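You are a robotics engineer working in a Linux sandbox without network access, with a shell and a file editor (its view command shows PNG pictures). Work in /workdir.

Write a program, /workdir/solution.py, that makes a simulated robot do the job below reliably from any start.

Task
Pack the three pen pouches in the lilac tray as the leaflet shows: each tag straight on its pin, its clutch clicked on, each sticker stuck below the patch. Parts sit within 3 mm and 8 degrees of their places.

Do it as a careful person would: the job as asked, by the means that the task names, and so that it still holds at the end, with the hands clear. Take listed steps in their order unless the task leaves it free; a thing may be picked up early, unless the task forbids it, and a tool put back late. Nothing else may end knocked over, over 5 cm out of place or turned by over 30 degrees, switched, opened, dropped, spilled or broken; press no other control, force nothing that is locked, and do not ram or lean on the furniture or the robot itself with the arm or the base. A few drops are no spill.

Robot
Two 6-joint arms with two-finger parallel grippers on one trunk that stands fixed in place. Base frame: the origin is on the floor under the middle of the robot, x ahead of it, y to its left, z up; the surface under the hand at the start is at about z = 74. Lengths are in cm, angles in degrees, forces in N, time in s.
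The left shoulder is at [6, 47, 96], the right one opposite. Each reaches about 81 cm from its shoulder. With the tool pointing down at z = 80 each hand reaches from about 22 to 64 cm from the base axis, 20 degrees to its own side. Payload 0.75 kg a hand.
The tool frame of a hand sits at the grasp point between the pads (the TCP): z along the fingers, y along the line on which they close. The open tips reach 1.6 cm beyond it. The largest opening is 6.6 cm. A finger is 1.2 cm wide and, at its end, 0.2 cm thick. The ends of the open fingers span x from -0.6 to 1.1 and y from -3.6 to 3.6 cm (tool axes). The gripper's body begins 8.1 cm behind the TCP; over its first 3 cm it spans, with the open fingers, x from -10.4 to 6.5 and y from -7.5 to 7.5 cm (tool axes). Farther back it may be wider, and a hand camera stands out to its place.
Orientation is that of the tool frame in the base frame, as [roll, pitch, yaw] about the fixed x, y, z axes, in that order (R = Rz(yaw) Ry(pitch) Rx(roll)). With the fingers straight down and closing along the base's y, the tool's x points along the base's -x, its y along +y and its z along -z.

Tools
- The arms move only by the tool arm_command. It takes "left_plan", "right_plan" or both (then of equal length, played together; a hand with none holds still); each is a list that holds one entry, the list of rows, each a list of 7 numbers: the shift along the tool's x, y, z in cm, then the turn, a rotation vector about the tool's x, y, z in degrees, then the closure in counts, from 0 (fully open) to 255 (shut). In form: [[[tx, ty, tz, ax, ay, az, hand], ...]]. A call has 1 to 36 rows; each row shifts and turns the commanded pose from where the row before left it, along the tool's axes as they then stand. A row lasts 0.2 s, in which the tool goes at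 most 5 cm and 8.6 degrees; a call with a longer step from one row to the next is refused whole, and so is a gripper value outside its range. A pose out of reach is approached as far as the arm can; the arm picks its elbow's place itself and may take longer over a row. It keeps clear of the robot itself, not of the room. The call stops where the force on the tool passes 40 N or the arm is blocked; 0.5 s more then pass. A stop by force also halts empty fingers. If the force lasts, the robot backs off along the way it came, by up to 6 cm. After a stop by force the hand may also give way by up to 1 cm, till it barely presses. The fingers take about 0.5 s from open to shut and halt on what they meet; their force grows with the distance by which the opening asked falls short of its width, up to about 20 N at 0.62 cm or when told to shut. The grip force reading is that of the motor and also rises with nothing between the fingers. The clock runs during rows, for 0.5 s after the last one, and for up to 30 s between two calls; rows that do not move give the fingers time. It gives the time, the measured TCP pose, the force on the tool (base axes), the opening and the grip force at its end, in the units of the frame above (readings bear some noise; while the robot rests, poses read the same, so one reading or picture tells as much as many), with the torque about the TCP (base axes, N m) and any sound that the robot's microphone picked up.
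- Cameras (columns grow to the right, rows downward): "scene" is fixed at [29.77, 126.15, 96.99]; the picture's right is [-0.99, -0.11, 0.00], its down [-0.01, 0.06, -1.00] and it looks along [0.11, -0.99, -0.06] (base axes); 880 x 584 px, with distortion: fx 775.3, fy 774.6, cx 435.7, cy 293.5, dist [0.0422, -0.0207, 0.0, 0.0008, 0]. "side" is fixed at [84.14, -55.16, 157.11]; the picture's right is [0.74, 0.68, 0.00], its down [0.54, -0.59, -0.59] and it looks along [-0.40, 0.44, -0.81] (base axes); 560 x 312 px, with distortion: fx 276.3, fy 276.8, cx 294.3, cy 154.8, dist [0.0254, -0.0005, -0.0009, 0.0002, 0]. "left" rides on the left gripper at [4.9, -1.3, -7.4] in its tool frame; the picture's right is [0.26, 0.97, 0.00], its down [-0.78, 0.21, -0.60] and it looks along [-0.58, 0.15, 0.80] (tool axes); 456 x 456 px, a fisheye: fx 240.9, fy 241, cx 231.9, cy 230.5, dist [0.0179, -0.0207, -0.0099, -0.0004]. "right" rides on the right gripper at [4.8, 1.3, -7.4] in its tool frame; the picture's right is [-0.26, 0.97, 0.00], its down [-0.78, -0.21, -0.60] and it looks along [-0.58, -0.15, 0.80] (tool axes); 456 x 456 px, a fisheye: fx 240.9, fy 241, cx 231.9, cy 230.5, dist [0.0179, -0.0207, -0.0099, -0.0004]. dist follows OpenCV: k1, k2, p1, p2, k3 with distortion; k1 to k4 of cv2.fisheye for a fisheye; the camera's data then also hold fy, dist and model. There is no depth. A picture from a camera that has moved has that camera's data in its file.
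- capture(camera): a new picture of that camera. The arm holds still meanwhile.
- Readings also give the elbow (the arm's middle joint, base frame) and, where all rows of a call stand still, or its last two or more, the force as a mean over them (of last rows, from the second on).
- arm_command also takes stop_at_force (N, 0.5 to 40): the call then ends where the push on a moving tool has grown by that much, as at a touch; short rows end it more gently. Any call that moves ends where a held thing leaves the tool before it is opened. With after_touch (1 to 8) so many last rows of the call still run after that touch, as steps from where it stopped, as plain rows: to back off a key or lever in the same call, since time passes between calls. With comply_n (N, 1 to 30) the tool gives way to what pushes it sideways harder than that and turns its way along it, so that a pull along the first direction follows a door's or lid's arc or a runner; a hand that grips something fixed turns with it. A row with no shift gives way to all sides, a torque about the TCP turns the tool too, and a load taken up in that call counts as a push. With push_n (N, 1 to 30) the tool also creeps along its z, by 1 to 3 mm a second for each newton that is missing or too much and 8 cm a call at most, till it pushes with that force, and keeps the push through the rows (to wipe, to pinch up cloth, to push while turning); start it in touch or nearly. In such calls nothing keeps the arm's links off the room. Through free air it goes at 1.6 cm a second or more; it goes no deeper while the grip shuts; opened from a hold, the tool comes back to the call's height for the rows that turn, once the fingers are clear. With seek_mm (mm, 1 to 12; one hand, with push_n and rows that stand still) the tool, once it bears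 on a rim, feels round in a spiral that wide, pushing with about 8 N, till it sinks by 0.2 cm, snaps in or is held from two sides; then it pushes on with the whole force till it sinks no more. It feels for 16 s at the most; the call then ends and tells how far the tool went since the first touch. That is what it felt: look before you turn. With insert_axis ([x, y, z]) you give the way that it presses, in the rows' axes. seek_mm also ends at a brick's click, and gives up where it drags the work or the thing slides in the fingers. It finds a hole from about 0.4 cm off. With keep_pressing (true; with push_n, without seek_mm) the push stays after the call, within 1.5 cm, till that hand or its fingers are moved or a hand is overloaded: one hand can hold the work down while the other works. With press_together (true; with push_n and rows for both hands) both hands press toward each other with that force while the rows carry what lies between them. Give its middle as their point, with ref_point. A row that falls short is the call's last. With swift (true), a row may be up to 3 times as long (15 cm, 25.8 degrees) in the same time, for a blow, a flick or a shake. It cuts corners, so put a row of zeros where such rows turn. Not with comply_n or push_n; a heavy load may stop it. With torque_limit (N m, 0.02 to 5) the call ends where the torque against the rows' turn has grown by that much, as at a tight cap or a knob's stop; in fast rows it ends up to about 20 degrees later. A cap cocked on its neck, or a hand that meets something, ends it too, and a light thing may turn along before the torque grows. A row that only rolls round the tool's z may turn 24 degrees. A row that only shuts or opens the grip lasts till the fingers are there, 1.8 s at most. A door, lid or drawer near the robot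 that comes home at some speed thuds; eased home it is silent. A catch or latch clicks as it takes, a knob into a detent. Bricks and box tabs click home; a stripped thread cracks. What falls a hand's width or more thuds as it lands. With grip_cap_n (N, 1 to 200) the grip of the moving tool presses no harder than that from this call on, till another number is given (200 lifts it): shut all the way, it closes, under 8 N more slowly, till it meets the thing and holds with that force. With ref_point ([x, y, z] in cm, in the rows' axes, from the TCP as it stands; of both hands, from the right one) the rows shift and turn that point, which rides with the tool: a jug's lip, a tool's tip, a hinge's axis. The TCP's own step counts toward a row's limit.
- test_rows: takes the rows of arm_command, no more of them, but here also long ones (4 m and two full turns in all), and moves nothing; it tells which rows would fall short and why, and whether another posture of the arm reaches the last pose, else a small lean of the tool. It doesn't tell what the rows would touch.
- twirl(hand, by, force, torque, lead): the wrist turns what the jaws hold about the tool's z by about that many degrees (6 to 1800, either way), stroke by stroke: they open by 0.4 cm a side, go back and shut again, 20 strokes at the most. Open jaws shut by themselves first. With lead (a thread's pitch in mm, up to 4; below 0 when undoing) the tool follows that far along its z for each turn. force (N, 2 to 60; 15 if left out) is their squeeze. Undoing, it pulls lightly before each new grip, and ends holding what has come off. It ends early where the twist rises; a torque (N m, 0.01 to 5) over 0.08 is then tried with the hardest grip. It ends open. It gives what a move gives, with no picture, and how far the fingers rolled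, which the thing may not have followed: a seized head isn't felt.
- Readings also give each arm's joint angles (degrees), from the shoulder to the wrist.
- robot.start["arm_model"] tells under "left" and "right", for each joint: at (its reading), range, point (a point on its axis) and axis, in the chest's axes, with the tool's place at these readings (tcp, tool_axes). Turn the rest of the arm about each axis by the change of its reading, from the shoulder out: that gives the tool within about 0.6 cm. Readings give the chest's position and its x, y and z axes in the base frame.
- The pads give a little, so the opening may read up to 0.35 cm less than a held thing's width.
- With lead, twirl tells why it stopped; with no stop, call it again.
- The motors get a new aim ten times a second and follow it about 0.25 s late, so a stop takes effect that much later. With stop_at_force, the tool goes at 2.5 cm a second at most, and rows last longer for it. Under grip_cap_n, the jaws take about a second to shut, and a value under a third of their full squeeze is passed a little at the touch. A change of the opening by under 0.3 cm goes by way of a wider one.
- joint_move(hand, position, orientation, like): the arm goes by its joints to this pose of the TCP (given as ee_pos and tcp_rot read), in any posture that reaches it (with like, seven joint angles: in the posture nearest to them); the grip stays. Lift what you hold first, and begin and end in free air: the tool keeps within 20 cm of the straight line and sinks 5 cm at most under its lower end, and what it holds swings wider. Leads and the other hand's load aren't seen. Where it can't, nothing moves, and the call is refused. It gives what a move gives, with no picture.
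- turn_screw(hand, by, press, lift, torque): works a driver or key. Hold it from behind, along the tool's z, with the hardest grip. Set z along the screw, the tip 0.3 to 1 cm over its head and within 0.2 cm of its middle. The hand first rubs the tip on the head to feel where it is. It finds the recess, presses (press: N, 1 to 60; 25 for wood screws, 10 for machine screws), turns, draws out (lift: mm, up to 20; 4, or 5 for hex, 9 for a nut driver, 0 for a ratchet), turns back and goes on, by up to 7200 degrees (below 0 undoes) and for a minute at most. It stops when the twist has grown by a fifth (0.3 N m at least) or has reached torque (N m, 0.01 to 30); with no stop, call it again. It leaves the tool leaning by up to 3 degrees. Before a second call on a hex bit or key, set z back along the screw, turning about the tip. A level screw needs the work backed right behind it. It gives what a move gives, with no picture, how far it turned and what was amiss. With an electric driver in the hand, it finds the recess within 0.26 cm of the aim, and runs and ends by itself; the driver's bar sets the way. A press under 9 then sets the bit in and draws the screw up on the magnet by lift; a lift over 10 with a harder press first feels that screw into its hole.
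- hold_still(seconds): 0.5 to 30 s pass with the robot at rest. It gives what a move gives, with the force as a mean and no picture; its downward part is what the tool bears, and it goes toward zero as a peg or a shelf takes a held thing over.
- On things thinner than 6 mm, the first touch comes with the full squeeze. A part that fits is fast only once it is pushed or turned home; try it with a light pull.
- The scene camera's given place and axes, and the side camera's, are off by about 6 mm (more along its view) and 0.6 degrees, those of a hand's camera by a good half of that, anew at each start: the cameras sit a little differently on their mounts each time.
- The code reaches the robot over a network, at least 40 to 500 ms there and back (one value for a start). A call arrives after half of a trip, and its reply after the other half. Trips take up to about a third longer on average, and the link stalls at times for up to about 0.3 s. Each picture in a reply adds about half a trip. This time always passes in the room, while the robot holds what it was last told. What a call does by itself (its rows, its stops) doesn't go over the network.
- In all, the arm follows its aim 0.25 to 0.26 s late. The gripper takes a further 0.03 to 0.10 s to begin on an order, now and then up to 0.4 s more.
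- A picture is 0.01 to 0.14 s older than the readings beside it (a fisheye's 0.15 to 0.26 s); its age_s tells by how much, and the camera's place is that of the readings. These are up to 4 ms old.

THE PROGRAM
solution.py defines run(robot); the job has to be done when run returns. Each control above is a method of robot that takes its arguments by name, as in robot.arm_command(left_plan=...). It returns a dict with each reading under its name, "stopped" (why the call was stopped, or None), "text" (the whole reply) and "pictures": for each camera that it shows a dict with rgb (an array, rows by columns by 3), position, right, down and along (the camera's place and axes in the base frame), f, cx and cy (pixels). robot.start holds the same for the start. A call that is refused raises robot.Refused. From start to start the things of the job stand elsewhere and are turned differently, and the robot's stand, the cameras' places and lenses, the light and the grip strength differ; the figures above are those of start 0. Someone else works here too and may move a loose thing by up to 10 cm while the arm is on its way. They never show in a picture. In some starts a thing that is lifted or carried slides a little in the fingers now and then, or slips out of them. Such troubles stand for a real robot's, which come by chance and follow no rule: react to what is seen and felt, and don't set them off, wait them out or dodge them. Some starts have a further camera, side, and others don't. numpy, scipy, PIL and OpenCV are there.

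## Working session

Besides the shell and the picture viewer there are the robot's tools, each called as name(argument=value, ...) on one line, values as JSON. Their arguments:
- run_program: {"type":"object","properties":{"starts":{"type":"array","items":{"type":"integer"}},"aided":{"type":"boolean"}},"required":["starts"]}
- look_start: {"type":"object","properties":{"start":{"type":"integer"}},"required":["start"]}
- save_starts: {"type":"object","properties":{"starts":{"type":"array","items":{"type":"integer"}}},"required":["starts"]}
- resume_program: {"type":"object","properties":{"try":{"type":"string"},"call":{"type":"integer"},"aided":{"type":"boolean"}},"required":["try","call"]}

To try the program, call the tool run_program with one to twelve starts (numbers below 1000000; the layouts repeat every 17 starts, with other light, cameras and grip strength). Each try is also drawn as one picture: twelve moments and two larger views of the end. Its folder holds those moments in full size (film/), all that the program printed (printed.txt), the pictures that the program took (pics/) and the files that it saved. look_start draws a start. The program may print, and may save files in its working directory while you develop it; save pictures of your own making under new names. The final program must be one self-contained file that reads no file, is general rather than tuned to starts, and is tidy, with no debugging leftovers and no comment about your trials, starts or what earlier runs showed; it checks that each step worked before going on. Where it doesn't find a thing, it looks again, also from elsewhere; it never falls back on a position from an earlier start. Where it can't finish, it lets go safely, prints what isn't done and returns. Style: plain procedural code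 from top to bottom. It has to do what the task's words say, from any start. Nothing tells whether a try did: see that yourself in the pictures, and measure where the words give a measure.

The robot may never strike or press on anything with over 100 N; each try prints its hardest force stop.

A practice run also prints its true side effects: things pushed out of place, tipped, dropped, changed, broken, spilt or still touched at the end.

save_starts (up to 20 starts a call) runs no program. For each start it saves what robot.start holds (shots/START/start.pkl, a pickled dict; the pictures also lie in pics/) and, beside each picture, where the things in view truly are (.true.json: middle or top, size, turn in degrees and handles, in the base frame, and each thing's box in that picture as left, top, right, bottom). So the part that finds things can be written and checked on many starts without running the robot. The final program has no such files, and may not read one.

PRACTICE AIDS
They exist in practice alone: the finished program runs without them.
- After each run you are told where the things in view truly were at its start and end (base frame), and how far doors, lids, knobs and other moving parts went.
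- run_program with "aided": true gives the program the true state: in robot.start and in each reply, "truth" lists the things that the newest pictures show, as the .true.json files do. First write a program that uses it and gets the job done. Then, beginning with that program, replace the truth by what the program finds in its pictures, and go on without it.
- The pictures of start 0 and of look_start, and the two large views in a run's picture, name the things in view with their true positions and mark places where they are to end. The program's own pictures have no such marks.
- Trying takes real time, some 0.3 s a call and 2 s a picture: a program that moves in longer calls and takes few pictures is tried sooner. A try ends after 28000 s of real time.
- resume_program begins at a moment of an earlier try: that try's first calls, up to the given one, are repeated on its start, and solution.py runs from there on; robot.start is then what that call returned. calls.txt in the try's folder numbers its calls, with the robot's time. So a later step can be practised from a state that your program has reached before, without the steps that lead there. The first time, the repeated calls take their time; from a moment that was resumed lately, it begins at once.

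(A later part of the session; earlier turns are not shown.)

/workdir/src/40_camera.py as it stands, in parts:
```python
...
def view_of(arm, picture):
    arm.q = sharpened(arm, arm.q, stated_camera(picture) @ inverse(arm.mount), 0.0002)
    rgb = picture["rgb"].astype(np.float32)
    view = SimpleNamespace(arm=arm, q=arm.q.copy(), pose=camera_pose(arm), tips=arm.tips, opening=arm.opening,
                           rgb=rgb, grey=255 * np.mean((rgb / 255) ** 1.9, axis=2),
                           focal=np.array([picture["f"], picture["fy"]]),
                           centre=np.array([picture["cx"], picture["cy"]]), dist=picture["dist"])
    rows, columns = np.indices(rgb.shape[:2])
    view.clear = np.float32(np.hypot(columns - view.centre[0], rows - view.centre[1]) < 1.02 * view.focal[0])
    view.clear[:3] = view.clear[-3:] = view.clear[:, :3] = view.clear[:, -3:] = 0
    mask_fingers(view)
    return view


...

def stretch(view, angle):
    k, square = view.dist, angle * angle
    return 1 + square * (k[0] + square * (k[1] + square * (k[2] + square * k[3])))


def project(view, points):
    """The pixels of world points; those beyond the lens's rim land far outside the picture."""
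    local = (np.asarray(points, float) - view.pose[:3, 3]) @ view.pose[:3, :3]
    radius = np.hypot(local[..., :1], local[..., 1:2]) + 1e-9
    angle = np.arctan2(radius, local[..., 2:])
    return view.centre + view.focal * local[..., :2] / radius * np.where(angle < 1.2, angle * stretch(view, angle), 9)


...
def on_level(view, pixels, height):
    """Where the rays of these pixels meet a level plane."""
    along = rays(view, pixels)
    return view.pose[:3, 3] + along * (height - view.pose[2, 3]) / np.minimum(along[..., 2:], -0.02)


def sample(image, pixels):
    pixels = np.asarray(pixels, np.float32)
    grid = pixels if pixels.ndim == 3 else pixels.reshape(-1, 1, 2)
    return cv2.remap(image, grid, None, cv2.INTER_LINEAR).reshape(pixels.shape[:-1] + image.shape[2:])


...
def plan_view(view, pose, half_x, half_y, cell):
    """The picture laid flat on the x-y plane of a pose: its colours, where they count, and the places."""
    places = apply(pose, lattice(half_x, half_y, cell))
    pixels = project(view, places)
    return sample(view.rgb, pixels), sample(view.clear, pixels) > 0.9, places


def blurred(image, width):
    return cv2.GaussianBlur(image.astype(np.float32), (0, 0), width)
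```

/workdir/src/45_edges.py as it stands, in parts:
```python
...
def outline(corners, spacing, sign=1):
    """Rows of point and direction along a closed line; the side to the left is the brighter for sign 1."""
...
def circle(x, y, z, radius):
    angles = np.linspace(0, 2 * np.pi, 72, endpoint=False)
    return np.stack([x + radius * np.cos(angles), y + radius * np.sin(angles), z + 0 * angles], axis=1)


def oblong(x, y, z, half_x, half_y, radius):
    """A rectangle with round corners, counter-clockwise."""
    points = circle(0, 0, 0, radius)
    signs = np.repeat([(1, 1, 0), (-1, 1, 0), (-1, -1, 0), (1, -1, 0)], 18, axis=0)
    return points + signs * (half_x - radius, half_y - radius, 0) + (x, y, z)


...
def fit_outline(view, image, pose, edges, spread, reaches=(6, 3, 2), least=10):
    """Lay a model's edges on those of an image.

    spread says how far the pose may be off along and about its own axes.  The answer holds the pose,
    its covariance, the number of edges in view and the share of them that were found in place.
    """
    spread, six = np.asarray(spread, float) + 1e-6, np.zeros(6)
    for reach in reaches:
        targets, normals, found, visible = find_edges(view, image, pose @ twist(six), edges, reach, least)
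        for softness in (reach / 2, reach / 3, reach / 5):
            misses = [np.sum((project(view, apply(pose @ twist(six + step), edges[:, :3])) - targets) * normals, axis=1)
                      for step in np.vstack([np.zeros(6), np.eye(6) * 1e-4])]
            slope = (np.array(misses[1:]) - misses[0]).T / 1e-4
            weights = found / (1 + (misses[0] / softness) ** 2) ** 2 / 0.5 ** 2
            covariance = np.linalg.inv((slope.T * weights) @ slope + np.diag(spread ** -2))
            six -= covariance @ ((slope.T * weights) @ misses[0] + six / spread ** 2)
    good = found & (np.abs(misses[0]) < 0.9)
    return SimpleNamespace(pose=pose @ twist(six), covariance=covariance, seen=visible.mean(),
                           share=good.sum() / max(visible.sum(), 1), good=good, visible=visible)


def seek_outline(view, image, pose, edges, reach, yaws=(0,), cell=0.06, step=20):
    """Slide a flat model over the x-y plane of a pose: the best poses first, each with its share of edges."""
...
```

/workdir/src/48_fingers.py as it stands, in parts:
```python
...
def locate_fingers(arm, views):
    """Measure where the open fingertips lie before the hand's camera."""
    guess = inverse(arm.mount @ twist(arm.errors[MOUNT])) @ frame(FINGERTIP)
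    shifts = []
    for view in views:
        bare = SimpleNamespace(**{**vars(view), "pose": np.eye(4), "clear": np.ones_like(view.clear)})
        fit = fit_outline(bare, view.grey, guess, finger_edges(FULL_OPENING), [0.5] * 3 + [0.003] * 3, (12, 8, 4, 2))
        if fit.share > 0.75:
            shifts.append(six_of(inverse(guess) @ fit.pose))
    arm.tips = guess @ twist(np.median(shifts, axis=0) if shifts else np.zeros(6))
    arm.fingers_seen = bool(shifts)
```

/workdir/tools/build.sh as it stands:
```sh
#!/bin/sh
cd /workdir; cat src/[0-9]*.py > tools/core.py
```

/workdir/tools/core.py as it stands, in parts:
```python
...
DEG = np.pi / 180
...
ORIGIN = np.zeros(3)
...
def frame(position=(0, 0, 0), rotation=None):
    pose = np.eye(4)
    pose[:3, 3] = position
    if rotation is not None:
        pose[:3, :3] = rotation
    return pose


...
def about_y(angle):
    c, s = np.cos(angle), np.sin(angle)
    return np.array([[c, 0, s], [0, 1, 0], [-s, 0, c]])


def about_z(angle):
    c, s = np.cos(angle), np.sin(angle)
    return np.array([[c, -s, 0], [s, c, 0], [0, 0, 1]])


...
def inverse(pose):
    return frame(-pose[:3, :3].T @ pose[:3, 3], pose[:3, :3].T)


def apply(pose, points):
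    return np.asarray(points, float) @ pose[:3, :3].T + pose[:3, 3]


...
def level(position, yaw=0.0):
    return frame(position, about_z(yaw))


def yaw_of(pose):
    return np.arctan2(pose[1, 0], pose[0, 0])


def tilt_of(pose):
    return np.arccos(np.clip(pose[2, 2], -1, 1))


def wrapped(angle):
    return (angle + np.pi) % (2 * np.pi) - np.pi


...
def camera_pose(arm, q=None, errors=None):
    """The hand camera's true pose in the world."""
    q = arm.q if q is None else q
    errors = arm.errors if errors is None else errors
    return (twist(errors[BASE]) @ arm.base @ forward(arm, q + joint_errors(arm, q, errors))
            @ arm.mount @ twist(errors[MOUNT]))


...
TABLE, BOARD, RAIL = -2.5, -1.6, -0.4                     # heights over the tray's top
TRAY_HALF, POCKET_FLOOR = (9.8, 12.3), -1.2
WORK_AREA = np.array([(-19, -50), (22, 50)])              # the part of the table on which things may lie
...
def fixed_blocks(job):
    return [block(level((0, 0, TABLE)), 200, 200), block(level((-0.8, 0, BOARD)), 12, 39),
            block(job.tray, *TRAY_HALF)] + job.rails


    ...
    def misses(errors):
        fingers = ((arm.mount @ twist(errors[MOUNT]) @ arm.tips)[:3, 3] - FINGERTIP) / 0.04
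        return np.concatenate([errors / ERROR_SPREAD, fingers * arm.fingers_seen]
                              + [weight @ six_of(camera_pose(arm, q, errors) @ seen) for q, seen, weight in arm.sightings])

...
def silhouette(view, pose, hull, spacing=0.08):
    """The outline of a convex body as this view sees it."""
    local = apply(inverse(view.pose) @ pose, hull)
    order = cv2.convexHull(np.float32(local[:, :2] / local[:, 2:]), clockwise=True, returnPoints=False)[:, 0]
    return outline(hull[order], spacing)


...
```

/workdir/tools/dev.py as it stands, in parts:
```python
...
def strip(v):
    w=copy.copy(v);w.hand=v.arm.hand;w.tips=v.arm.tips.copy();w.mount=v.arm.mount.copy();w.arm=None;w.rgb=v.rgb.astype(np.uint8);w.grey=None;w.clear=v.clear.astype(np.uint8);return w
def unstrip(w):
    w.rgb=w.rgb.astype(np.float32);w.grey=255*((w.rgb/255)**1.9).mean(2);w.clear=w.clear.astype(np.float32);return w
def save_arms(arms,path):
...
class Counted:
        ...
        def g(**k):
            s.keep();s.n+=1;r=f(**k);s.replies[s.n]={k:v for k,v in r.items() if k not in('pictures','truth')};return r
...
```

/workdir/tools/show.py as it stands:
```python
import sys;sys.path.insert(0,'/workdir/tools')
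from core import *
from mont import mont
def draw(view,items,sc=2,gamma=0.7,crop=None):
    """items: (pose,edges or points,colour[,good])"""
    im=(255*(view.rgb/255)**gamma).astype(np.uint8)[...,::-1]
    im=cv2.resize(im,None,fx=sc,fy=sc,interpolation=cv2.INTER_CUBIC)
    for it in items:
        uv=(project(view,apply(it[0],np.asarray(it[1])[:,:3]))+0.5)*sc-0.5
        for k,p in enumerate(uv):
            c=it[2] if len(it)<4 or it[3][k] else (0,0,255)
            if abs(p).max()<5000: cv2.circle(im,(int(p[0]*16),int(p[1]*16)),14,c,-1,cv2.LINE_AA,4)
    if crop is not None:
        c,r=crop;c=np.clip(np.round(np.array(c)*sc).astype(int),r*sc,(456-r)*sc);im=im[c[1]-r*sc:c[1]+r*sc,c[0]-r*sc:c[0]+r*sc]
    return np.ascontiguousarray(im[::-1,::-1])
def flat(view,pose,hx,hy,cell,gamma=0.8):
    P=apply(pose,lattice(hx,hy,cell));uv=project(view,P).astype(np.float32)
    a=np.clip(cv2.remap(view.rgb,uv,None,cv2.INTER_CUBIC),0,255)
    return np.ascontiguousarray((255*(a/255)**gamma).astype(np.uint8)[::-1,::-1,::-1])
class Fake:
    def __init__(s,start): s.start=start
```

```bash
cd /workdir
python - <<'E'
p='/workdir/src/40_camera.py';s=open(p).read()
a=s.index("    rgb = picture");b=s.index("    rows, columns")
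s=s[:a]+'''    rgb = picture["rgb"].astype(np.float32)
    red, green, blue = np.moveaxis(255 * (rgb / 255) ** 1.9, 2, 0).copy()
    view = SimpleNamespace(arm=arm, q=arm.q.copy(), pose=camera_pose(arm), tips=arm.tips, opening=arm.opening,
                           rgb=rgb, grey=(red + green + blue) / 3, green=green, yellow=(red + green) / 2 - 3 * blue,
                           focal=np.array([picture["f"], picture["fy"]]),
                           centre=np.array([picture["cx"], picture["cy"]]), dist=picture["dist"])
'''+s[b:]
s=s.replace('''    view.clear[:3] = view.clear[-3:] = view.clear[:, :3] = view.clear[:, -3:] = 0
''','''    view.clear[:3] = view.clear[-3:] = view.clear[:, :3] = view.clear[:, -3:] = 0
    view.lens = view.clear.copy()
''')
s=s.replace('''def stretch(view''','''def altered(view, **changes):
    return SimpleNamespace(**{**vars(view), **changes})


def stretch(view''')
open(p,'w').write(s)
p='/workdir/src/48_fingers.py';s=open(p).read()
s=s.replace('''bare = SimpleNamespace(**{**vars(view), "pose": np.eye(4), "clear": np.ones_like(view.clear)})''','''bare = altered(view, pose=np.eye(4), clear=view.lens)''')
open(p,'w').write(s)
p='/workdir/src/45_edges.py';s=open(p).read()
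s=s.replace('''                           share=good.sum() / max(visible.sum(), 1), good=good, visible=visible)''','''                           share=good.sum() / max(visible.sum(), 1), good=good, visible=visible,
                           miss=np.where(found, np.minimum(np.abs(misses[0]), 2), 2)[visible].sum() / max(visible.sum(), 1))''')
s=s.replace('''its covariance, the number of edges in view and the share of them that were found in place.''','''its covariance, the share of edges in view, the share of those found in place and their mean miss.''')
s+='''def silhouette(view, pose, hull, spacing, sign=1):
    """The outline of a convex body as this view sees it; the body is the brighter side for sign 1."""
    local = apply(inverse(view.pose) @ pose, hull)
    order = cv2.convexHull(np.float32(local[:, :2] / np.maximum(local[:, 2:], 0.5)), clockwise=True, returnPoints=False)
    return outline(hull[order[:, 0]], spacing, sign)


'''
open(p,'w').write(s)
p='/workdir/tools/dev.py';s=open(p).read()
s=s.replace("w.grey=None;","w.grey=w.green=w.yellow=w.lens=None;")
s=s.replace("w.grey=255*((w.rgb/255)**1.9).mean(2);","r,g,b=np.moveaxis(255*(w.rgb/255)**1.9,2,0).copy();w.grey=(r+g+b)/3;w.green=g;w.yellow=(r+g)/2-3*b;i,j=np.indices(g.shape);w.lens=np.float32(np.hypot(j-w.centre[0],i-w.centre[1])<1.02*w.focal[0]);w.lens[:3]=w.lens[-3:]=w.lens[:,:3]=w.lens[:,-3:]=0;")
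open(p,'w').write(s)
E
cat > src/60_things.py <<'E'
# ---------------------------------------------------------------- the things' shapes

# A pouch's, tag's or sticker's frame lies in the middle of its top, with x toward the pin or the hole.
# A clutch's frame lies in its middle, with z toward its dome.
POCKETS = {"red": -8.0, "blue": 0.0, "black": 8.0}
POUCH_HALF, POUCH_HEIGHT, PIN_HEIGHT = (8.25, 2.6), 3.2, 0.92
PIN_AT, PATCH_AT, STICKER_AT = 6.2, -0.4, -5.1
HOLE_AT, TAG_THICKNESS, STICKER_THICKNESS = 1.28, 0.1, 0.3
FOOT = np.array([0, 0, -0.65])

POUCH_HULL = np.vstack([oblong(0, 0, z, POUCH_HALF[0] - inset, POUCH_HALF[1] - inset, 1.5 - inset)[1::3]
                        for inset, drop in ((0.7, 0), (0.43, 0.05), (0.2, 0.2), (0.05, 0.43), (0, 0.7))
                        for z in (-drop, drop - POUCH_HEIGHT)])
TAG_HULL = np.vstack([oblong(0, 0, z, 2.73, 2.43, 0.9)[1::3] for z in (0, -TAG_THICKNESS)])
STICKER_HULL = np.vstack([circle(0, 0, z, 1.7)[::2] for z in (-0.03, -STICKER_THICKNESS)])
CLUTCH_HULL = np.vstack([circle(*FOOT, 0.75)] + [circle(0, 0, 0.65 - 0.2 * part ** 2, 0.75 * part) for part in (0.3, 0.6, 0.8, 1)])


def free_arcs(discs, spacing, sign, holes=()):
    """The outline of a union of discs, without what lies in the holes."""
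    rows = np.vstack([outline(circle(x, y, 0, radius), spacing, sign) for x, y, radius in discs])
    for x, y, radius in (*discs, *holes):
        rows = rows[np.hypot(rows[:, 0] - x, rows[:, 1] - y) > radius - 0.01]
    return rows


def both_edges(lines, half_width):
    """The two edges of dark lines."""
    across = half_width * lines[:, 3:] @ about_z(np.pi / 2).T
    return np.vstack([np.hstack([lines[:, :3] + sign * across, sign * lines[:, 3:]]) for sign in (1, -1)])


def leaf_lines():
    """The lines round a tag's four leaves."""
    leaf = np.vstack([(1.2, 0.56, 0), circle(2.03, 1.09, 0, 0.52)[np.r_[54:72, 0:18]],
                      circle(1.53, 1.75, 0, 0.52)[np.r_[70:72, 0:35]], (0.86, 1.15, 0)])
    lines = np.vstack([outline(leaf * (sx, sy, 1), 0.2, sx * sy) for sx in (1, -1) for sy in (1, -1)])
    return lines[np.hypot(lines[:, 0], lines[:, 1]) > 1.8]


PATCH_EDGES = outline(oblong(PATCH_AT, 0, 0, 1.75, 1.75, 0.02), 0.2)
DISC_EDGES = free_arcs([(0, 0, 1.58)], 0.14, -1)
MOON, MOON_BITE = (0.22, 0.06, 0.73), (0.42, -0.28, 0.62)
TAG_PRINT = np.vstack([free_arcs([(0, 0, 1.6)], 0.14, -1, [(HOLE_AT, 0, 0.45)]),
                       free_arcs([MOON], 0.12, 1, [(*MOON_BITE[:2], 0.72)]),
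                       [row for row in free_arcs([MOON_BITE], 0.12, -1) if np.hypot(*(row[:2] - MOON[:2])) < 0.6]])
TAG_EDGES = np.vstack([both_edges(leaf_lines(), 0.05), TAG_PRINT])
STICKER_RINGS = np.vstack([free_arcs([(0, 0, 0.92)], 0.14, 1), free_arcs([(0, 0, 1.56)], 0.14, -1)])


# ---------------------------------------------------------------- seeing the things

def floor_under(job, place):
    """The height of what a small thing would lie on there."""
    x, y, _ = apply(inverse(job.tray), place)
    if abs(x) < 8.4 and min(abs(y - middle) for middle in POCKETS.values()) < 2.75:
        tops = [POCKET_FLOOR]
    else:
        tops = [each.pose[2, 3] for each in fixed_blocks(job) if (np.abs(apply(each.into, place)) < each.half)[:2].all()]
    return max(tops + [pouch.pose[2, 3] for pouch in things_of(job, POUCH)
                       if (np.abs(apply(inverse(pouch.pose), place))[:2] < POUCH_HALF).all()])


def fit_patch(view, guess, reach=1.0, tilt=0.005):
    """A pouch's pose from its white patch alone."""
    seeds = seek_outline(view, view.green, guess, PATCH_EDGES, reach, np.arange(-8, 9, 4) * DEG)
    fits = [fit_outline(view, view.green, seed, PATCH_EDGES, [0.5, 0.5, 0.5, tilt, tilt, 0.1], (5, 3, 2, 2)) for _, seed in seeds[:2]]
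    fits = [fit for fit in fits if fit.share > 0.7 and fit.seen * fit.share > 0.5]
    return max(fits, key=lambda fit: fit.good.sum()).pose if fits else None


def fit_whole_pouch(view, seed, turns):
    """A pouch's pose round a patch; the body's outline tells which way it lies."""
    spread = [0.5, 0.5, 0.8, 0.15, 0.1, 0.1]
    patch = fit_outline(view, view.green, seed, PATCH_EDGES, spread, (4, 3, 2))
    if patch.share < 0.6 or patch.seen < 0.6:
        return None
    fits = []
    for turn in turns:
        pose = patch.pose @ level((PATCH_AT, 0, 0), turn * DEG) @ frame((-PATCH_AT, 0, 0))
        for reaches in ((5, 3), (3, 2)):
            edges = np.vstack([PATCH_EDGES, silhouette(view, pose, POUCH_HULL, 0.3, -1)])
            fit = fit_outline(view, view.green, pose, edges, spread, reaches, 5)
            pose = fit.pose
        fits.append(fit)
    fit, body = max(fits, key=lambda fit: fit.good.sum()), slice(len(PATCH_EDGES), None)
    sound = fit.good[:len(PATCH_EDGES)].mean() > 0.5 and fit.good[body].sum() > 0.5 * fit.visible[body].sum() > 25
    return fit.pose if sound and tilt_of(fit.pose) < 40 * DEG else None


def see_pouch(job, view, guess):
    seeds = seek_outline(view, view.green, guess, PATCH_EDGES, 2, np.arange(-15, 16, 5) * DEG, 0.08)
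    return fit_whole_pouch(view, seeds[0][1], (0, 180)) if seeds else None


def colour_of(view, pose):
    """A pouch's colour, from the least glaring parts of its top held against the white of its patch."""
    body, patch = (np.vstack([rgb[valid] for rgb, valid, _ in (plan_view(view, pose @ frame((x, 0, 0)), *half, 0.2) for x in places)])
                   for places, half in (((4.5, -4.5), (2.5, 1.7)), ((PATCH_AT,), (1.5, 1.5))))
    red, _, blue = (np.median(body[np.argsort(body[:, 1])[:len(body) // 2 + 1]], axis=0) + 15) / np.percentile(patch, 75, axis=0)
    return "red" if red > 1.35 * blue else "blue" if blue > 1.35 * red else "black"


def see_tag(job, view, guess, yaws=np.arange(-20, 21, 4) * DEG, reach=1.2):
    fits = []
    for _, seed in seek_outline(view, view.grey, guess, TAG_PRINT, reach, yaws)[:1]:
        for _ in range(2):
            rough = fit_outline(view, view.grey, seed, TAG_PRINT, [0.5, 0.5, 0.6, 0.2, 0.25, 0.15], (6, 4, 2), 5)
            seeds = seek_outline(view, view.grey, rough.pose, TAG_EDGES, 0.2, np.arange(-9, 10, 3) * DEG)
            seed = seeds[0][1] if seeds else rough.pose
            fits.append(fit_outline(view, view.grey, seed, TAG_EDGES, [0.3, 0.3, 0.3, 0.1, 0.1, 0.1], (4, 2, 2), 5))
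            seed = fits[-1].pose
    fits = [fit for fit in fits if fit.share > 0.72 and fit.seen > 0.55]
    return min(fits, key=lambda fit: fit.miss).pose if fits else None


def ring_profile(view, pose, radii):
    """The brightness round a sticker, degree by degree, less its mean."""
    angles = np.arange(360) * DEG
    pixels = project(view, apply(pose, np.multiply.outer(radii, np.stack([np.cos(angles), np.sin(angles), 0 * angles], axis=1))))
    light, valid = np.log(sample(view.grey, pixels) + 5).mean(axis=0), sample(view.clear, pixels).min(axis=0) > 0.9
    return (light - light[valid].sum() / max(valid.sum(), 1)) * valid


def see_sticker(job, view, guess, reach=1.2):
    """A sticker's pose; its eight spokes give the turn nearest to the guess."""
    for _, seed in seek_outline(view, view.grey, guess, STICKER_RINGS, reach)[:2]:
        fit = fit_outline(view, view.grey, seed, STICKER_RINGS, [0.5, 0.5, 0.5, 0.1, 0.1, 0], (4, 3, 2, 2), 5)
        if fit.share > 0.75 and fit.seen > 0.6:
            spokes = -ring_profile(view, fit.pose, np.linspace(0.35, 0.62, 5)) @ np.exp(8j * np.arange(360) * DEG)
            return fit.pose @ level(ORIGIN, np.angle(spokes) / 8)
    return None


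def fit_clutch(view, pose, spread, rounds=((8, 4), (3, 2))):
    bare = altered(view, clear=view.lens)
    for reaches in rounds:
        fit = fit_outline(bare, view.yellow, pose, silhouette(view, pose, CLUTCH_HULL, 0.08), spread, reaches, 1.5)
        pose = fit.pose
    return fit


def clutch_pose(place, tilt, yaw=0.0):
    """A clutch whose dome is tipped from upright by tilt toward the heading yaw."""
    return frame(place, about_z(yaw) @ about_y(tilt))


def yellow_blobs(job, view):
    """The middles of the yellow things of a clutch's size."""
    red, green, blue = np.moveaxis(blurred(view.rgb, 0.8) + 1, 2, 0)
    mask = np.uint8((blue < 0.56 * green) & (green > 0.68 * red) & (green < 0.98 * red) & (green > 35) & (view.lens > 0))
    places = []
    for contour in cv2.findContours(cv2.morphologyEx(mask, cv2.MORPH_CLOSE, np.ones((3, 3))), cv2.RETR_EXTERNAL, cv2.CHAIN_APPROX_NONE)[0]:
        if len(contour) < 12:
            continue
        moments = cv2.moments(cv2.convexHull(contour))
        if not moments["m00"]:
            continue
        middle = np.array([moments["m10"], moments["m01"]]) / moments["m00"]
        options = [(abs(floor_under(job, place) - floor) > 0.3, -floor, place) for floor in (2.0, 0, BOARD, POCKET_FLOOR, TABLE)
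                   for place in [on_level(view, middle, floor + 0.7)]]
        afloat, _, place = min(options, key=lambda option: option[:2])
        place = options[-1][2] if afloat else place
        width = view.focal[0] * 1.65 / np.linalg.norm(place - view.pose[:3, 3])
        sides = np.array(cv2.minAreaRect(contour)[1]) + 1
        if 0.6 * width < sides.min() and sides.max() < 1.6 * width and sample(view.clear, middle) > 0.9:
            places.append(place)
    return places


def hole_contrast(view, pose):
    """How much darker the middle of a clutch's foot looks than the ring round it."""
    middle, ring = (sample(view.grey, project(view, apply(pose, circle(*FOOT, radius)))) for radius in (0.08, 0.47))
    return 1 - middle.mean() / (np.percentile(ring, 25) + 1)


def see_clutch(job, view, guess):
    """A clutch's pose near a guess: upright, upside down or on its side."""
    places = [place for place in yellow_blobs(job, view) if np.linalg.norm(place - guess[:3, 3]) < 3]
    if not places:
        return None
    place, options = min(places, key=lambda place: np.linalg.norm(place - guess[:3, 3])), []
    for tilt, yaw in [(0, 0), (180, 0)] + [(90, yaw) for yaw in range(0, 360, 30)]:
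        middle = on_level(view, project(view, place), place[2] + (0.05 if tilt == 90 else -0.05))
        spread = [0.01, 0.3, 0.3, 0.25, 0.01, 0] if tilt == 90 else [0.3, 0.3, 0.01, 0.01, 0.01, 0]
        fit = fit_clutch(view, clutch_pose(middle, tilt * DEG, yaw * DEG), spread)
        sight = view.pose[:3, 3] - middle
        facing, hole = -fit.pose[:3, 2] @ sight / np.linalg.norm(sight), hole_contrast(view, fit.pose)
        evidence = 0 if facing < 0.3 else 0.5 if hole < 0.25 else -0.5
        options.append((fit.miss + evidence - 0.1 * (fit.pose[:3, 2] @ guess[:3, 2] > 0.8), fit))
    fit = min(options, key=lambda option: option[0])[1]
    return fit.pose if fit.share > 0.6 else None


def spot_things(job, view):
    """The kind and pose of everything that a picture shows on the table."""
    eye = view.pose[:3, 3]
    reach = min(28, 1.5 * eye[2] + 3)
    found = [(CLUTCH, level(place)) for place in yellow_blobs(job, view)]
    for score, seed in seek_outline(view, view.green, level((*eye[:2], 1.4)), PATCH_EDGES, reach, np.arange(0, 90, 10) * DEG, 0.14)[:6]:
        if score > 0.4:
            found.append((POUCH, fit_whole_pouch(view, seed, (0, 90, 180, 270))))
    for score, seed in seek_outline(view, view.grey, level((*eye[:2], -0.3)), DISC_EDGES, reach, cell=0.12)[:9]:
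        if score > 0.3:
            tag = see_tag(job, view, seed, np.arange(0, 360, 10) * DEG, 0.3)
            found.append((STICKER, see_sticker(job, view, seed, 0.3)) if tag is None else (TAG, tag))
    return [(kind, pose) for kind, pose in found if pose is not None and TABLE - 1 < pose[2, 3] < 6
            and (WORK_AREA[0] - 3 < pose[:2, 3]).all() and (pose[:2, 3] < WORK_AREA[1] + 3).all()
            and np.hypot(*(pose[:2, 3] - eye[:2])) < 1.3 * reach]


E
cat > src/69_tmp.py <<'E'
POUCH,TAG,STICKER,CLUTCH=[SimpleNamespace(name=n) for n in('pouch','tag','sticker','clutch')]
def things_of(job,kind): return []
E
sh tools/build.sh
cat > tools/t23.py <<'E'
from show import *; from dev import *
import time
job=SimpleNamespace(tray=np.eye(4),rails=[],things=[])
for run in sys.argv[1:]:
    L=pickle.load(open(f'runs/{run}/log.pkl','rb'))
    allT={}
    for n,v,p in L:
        for t in p['truth']: allT[(t['name'],tuple(np.round(t['centre'])))]=t
    for k,(n,v,p) in enumerate(L):
        if n=='cal' and k%9!=8 or k==0: continue
        v=unstrip(v);t0=time.time();F=spot_things(job,v);out=[]
        for kind,T in F:
            c=[t for t in allT.values() if kind.name in t['name'] and 'leaf' not in t['name']]
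            t=min(c,key=lambda t:np.linalg.norm(t['centre']-p['C']-T[:3,3]));e=T[:3,3]-(t['centre']-p['C'])
            top={'pouch':t['foot_top_z'][0]+3.2,'clutch':t['centre'][2]}.get(kind.name,t['foot_top_z'][1])-76.5
            dy=wrapped(yaw_of(T)-(t['yaw']+90)*DEG)/DEG if kind is not CLUTCH else 0
            s=f"{kind.name[0] if kind is not POUCH else colour_of(v,T)+':'+t['name'][:3]}({np.hypot(*e[:2]):.1f},{T[2,3]-top:.1f},{dy:.0f},t{tilt_of(T)/DEG:.0f})"
            if kind is CLUTCH and n=='clutch':
                K=see_clutch(job,v,T);s+=f"[{t['tilt']}:{None if K is None else (round(tilt_of(K)/DEG),K[:3,3]-(t['centre']-p['C']))}]"
            out.append(s)
        print(k,n,f'{time.time()-t0:.1f}s',' '.join(out))
E
python tools/t23.py 034_start22 034_start27
```

```text
8 cal 0.8s s(14.6,-0.1,7,t2)
10 survey 0.8s c(0.2,0.1,0,t0) c(0.0,0.1,0,t0) s(0.6,-0.6,2,t4) s(0.4,-0.5,0,t2) s(0.6,-0.6,1,t3)Traceback (most recent call last):
  File "/workdir/tools/t23.py", line 11, in <module>
    v=unstrip(v);t0=time.time();F=spot_things(job,v);out=[]
                                  ~~~~~~~~~~~^^^^^^^
  File "/workdir/tools/core.py", line 1020, in spot_things
    found = [(CLUTCH, level(place)) for place in yellow_blobs(job, view)]
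                                                 ~~~~~~~~~~~~^^^^^^^^^^^
  File "/workdir/tools/core.py", line 981, in yellow_blobs
    options = [(abs(floor_under(job, place) - floor) > 0.3, -floor, place) for floor in (2.0, 0, BOARD, POCKET_FLOOR, TABLE)
                    ~~~~~~~~~~~^^^^^^^^^^^^
  File "/workdir/tools/core.py", line 881, in floor_under
    return max(tops + [pouch.pose[2, 3] for pouch in things_of(job, POUCH)
                       if (np.abs(apply(inverse(pouch.pose), place))[:2] < POUCH_HALF).all()])
ValueError: max() iterable argument is empty
```

```bash
cd /workdir && ls && ls src tools && wc -l src/*.py
```

```text
pics
runs
shots
solution.py
src
start0
tools
v
src:
00_head.py
10_frames.py
20_arm.py
30_motion.py
40_camera.py
45_edges.py
48_fingers.py
49_room.py
50_tray.py
60_things.py
69_tmp.py

tools:
__pycache__
an1.py
an2.py
an3.py
an4.py
an5.py
an6.py
build.sh
core.py
dev.py
geo.py
kin.py
lay.py
lg.py
mont.py
plot.py
pnp0.py
pv.py
rp.py
show.py
t1.py
t10.py
t2.py
t20.py
t21.py
t22.py
t23.py
t3.py
t4.py
t5.py
t5b.py
t6.py
t7.py
t8.py
t9.py
tr.py
   20 src/00_head.py
   86 src/10_frames.py
  129 src/20_arm.py
  138 src/30_motion.py
   81 src/40_camera.py
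   95 src/45_edges.py
   54 src/48_fingers.py
  105 src/49_room.py
  113 src/50_tray.py
  211 src/60_things.py
    2 src/69_tmp.py
 1034 total
```

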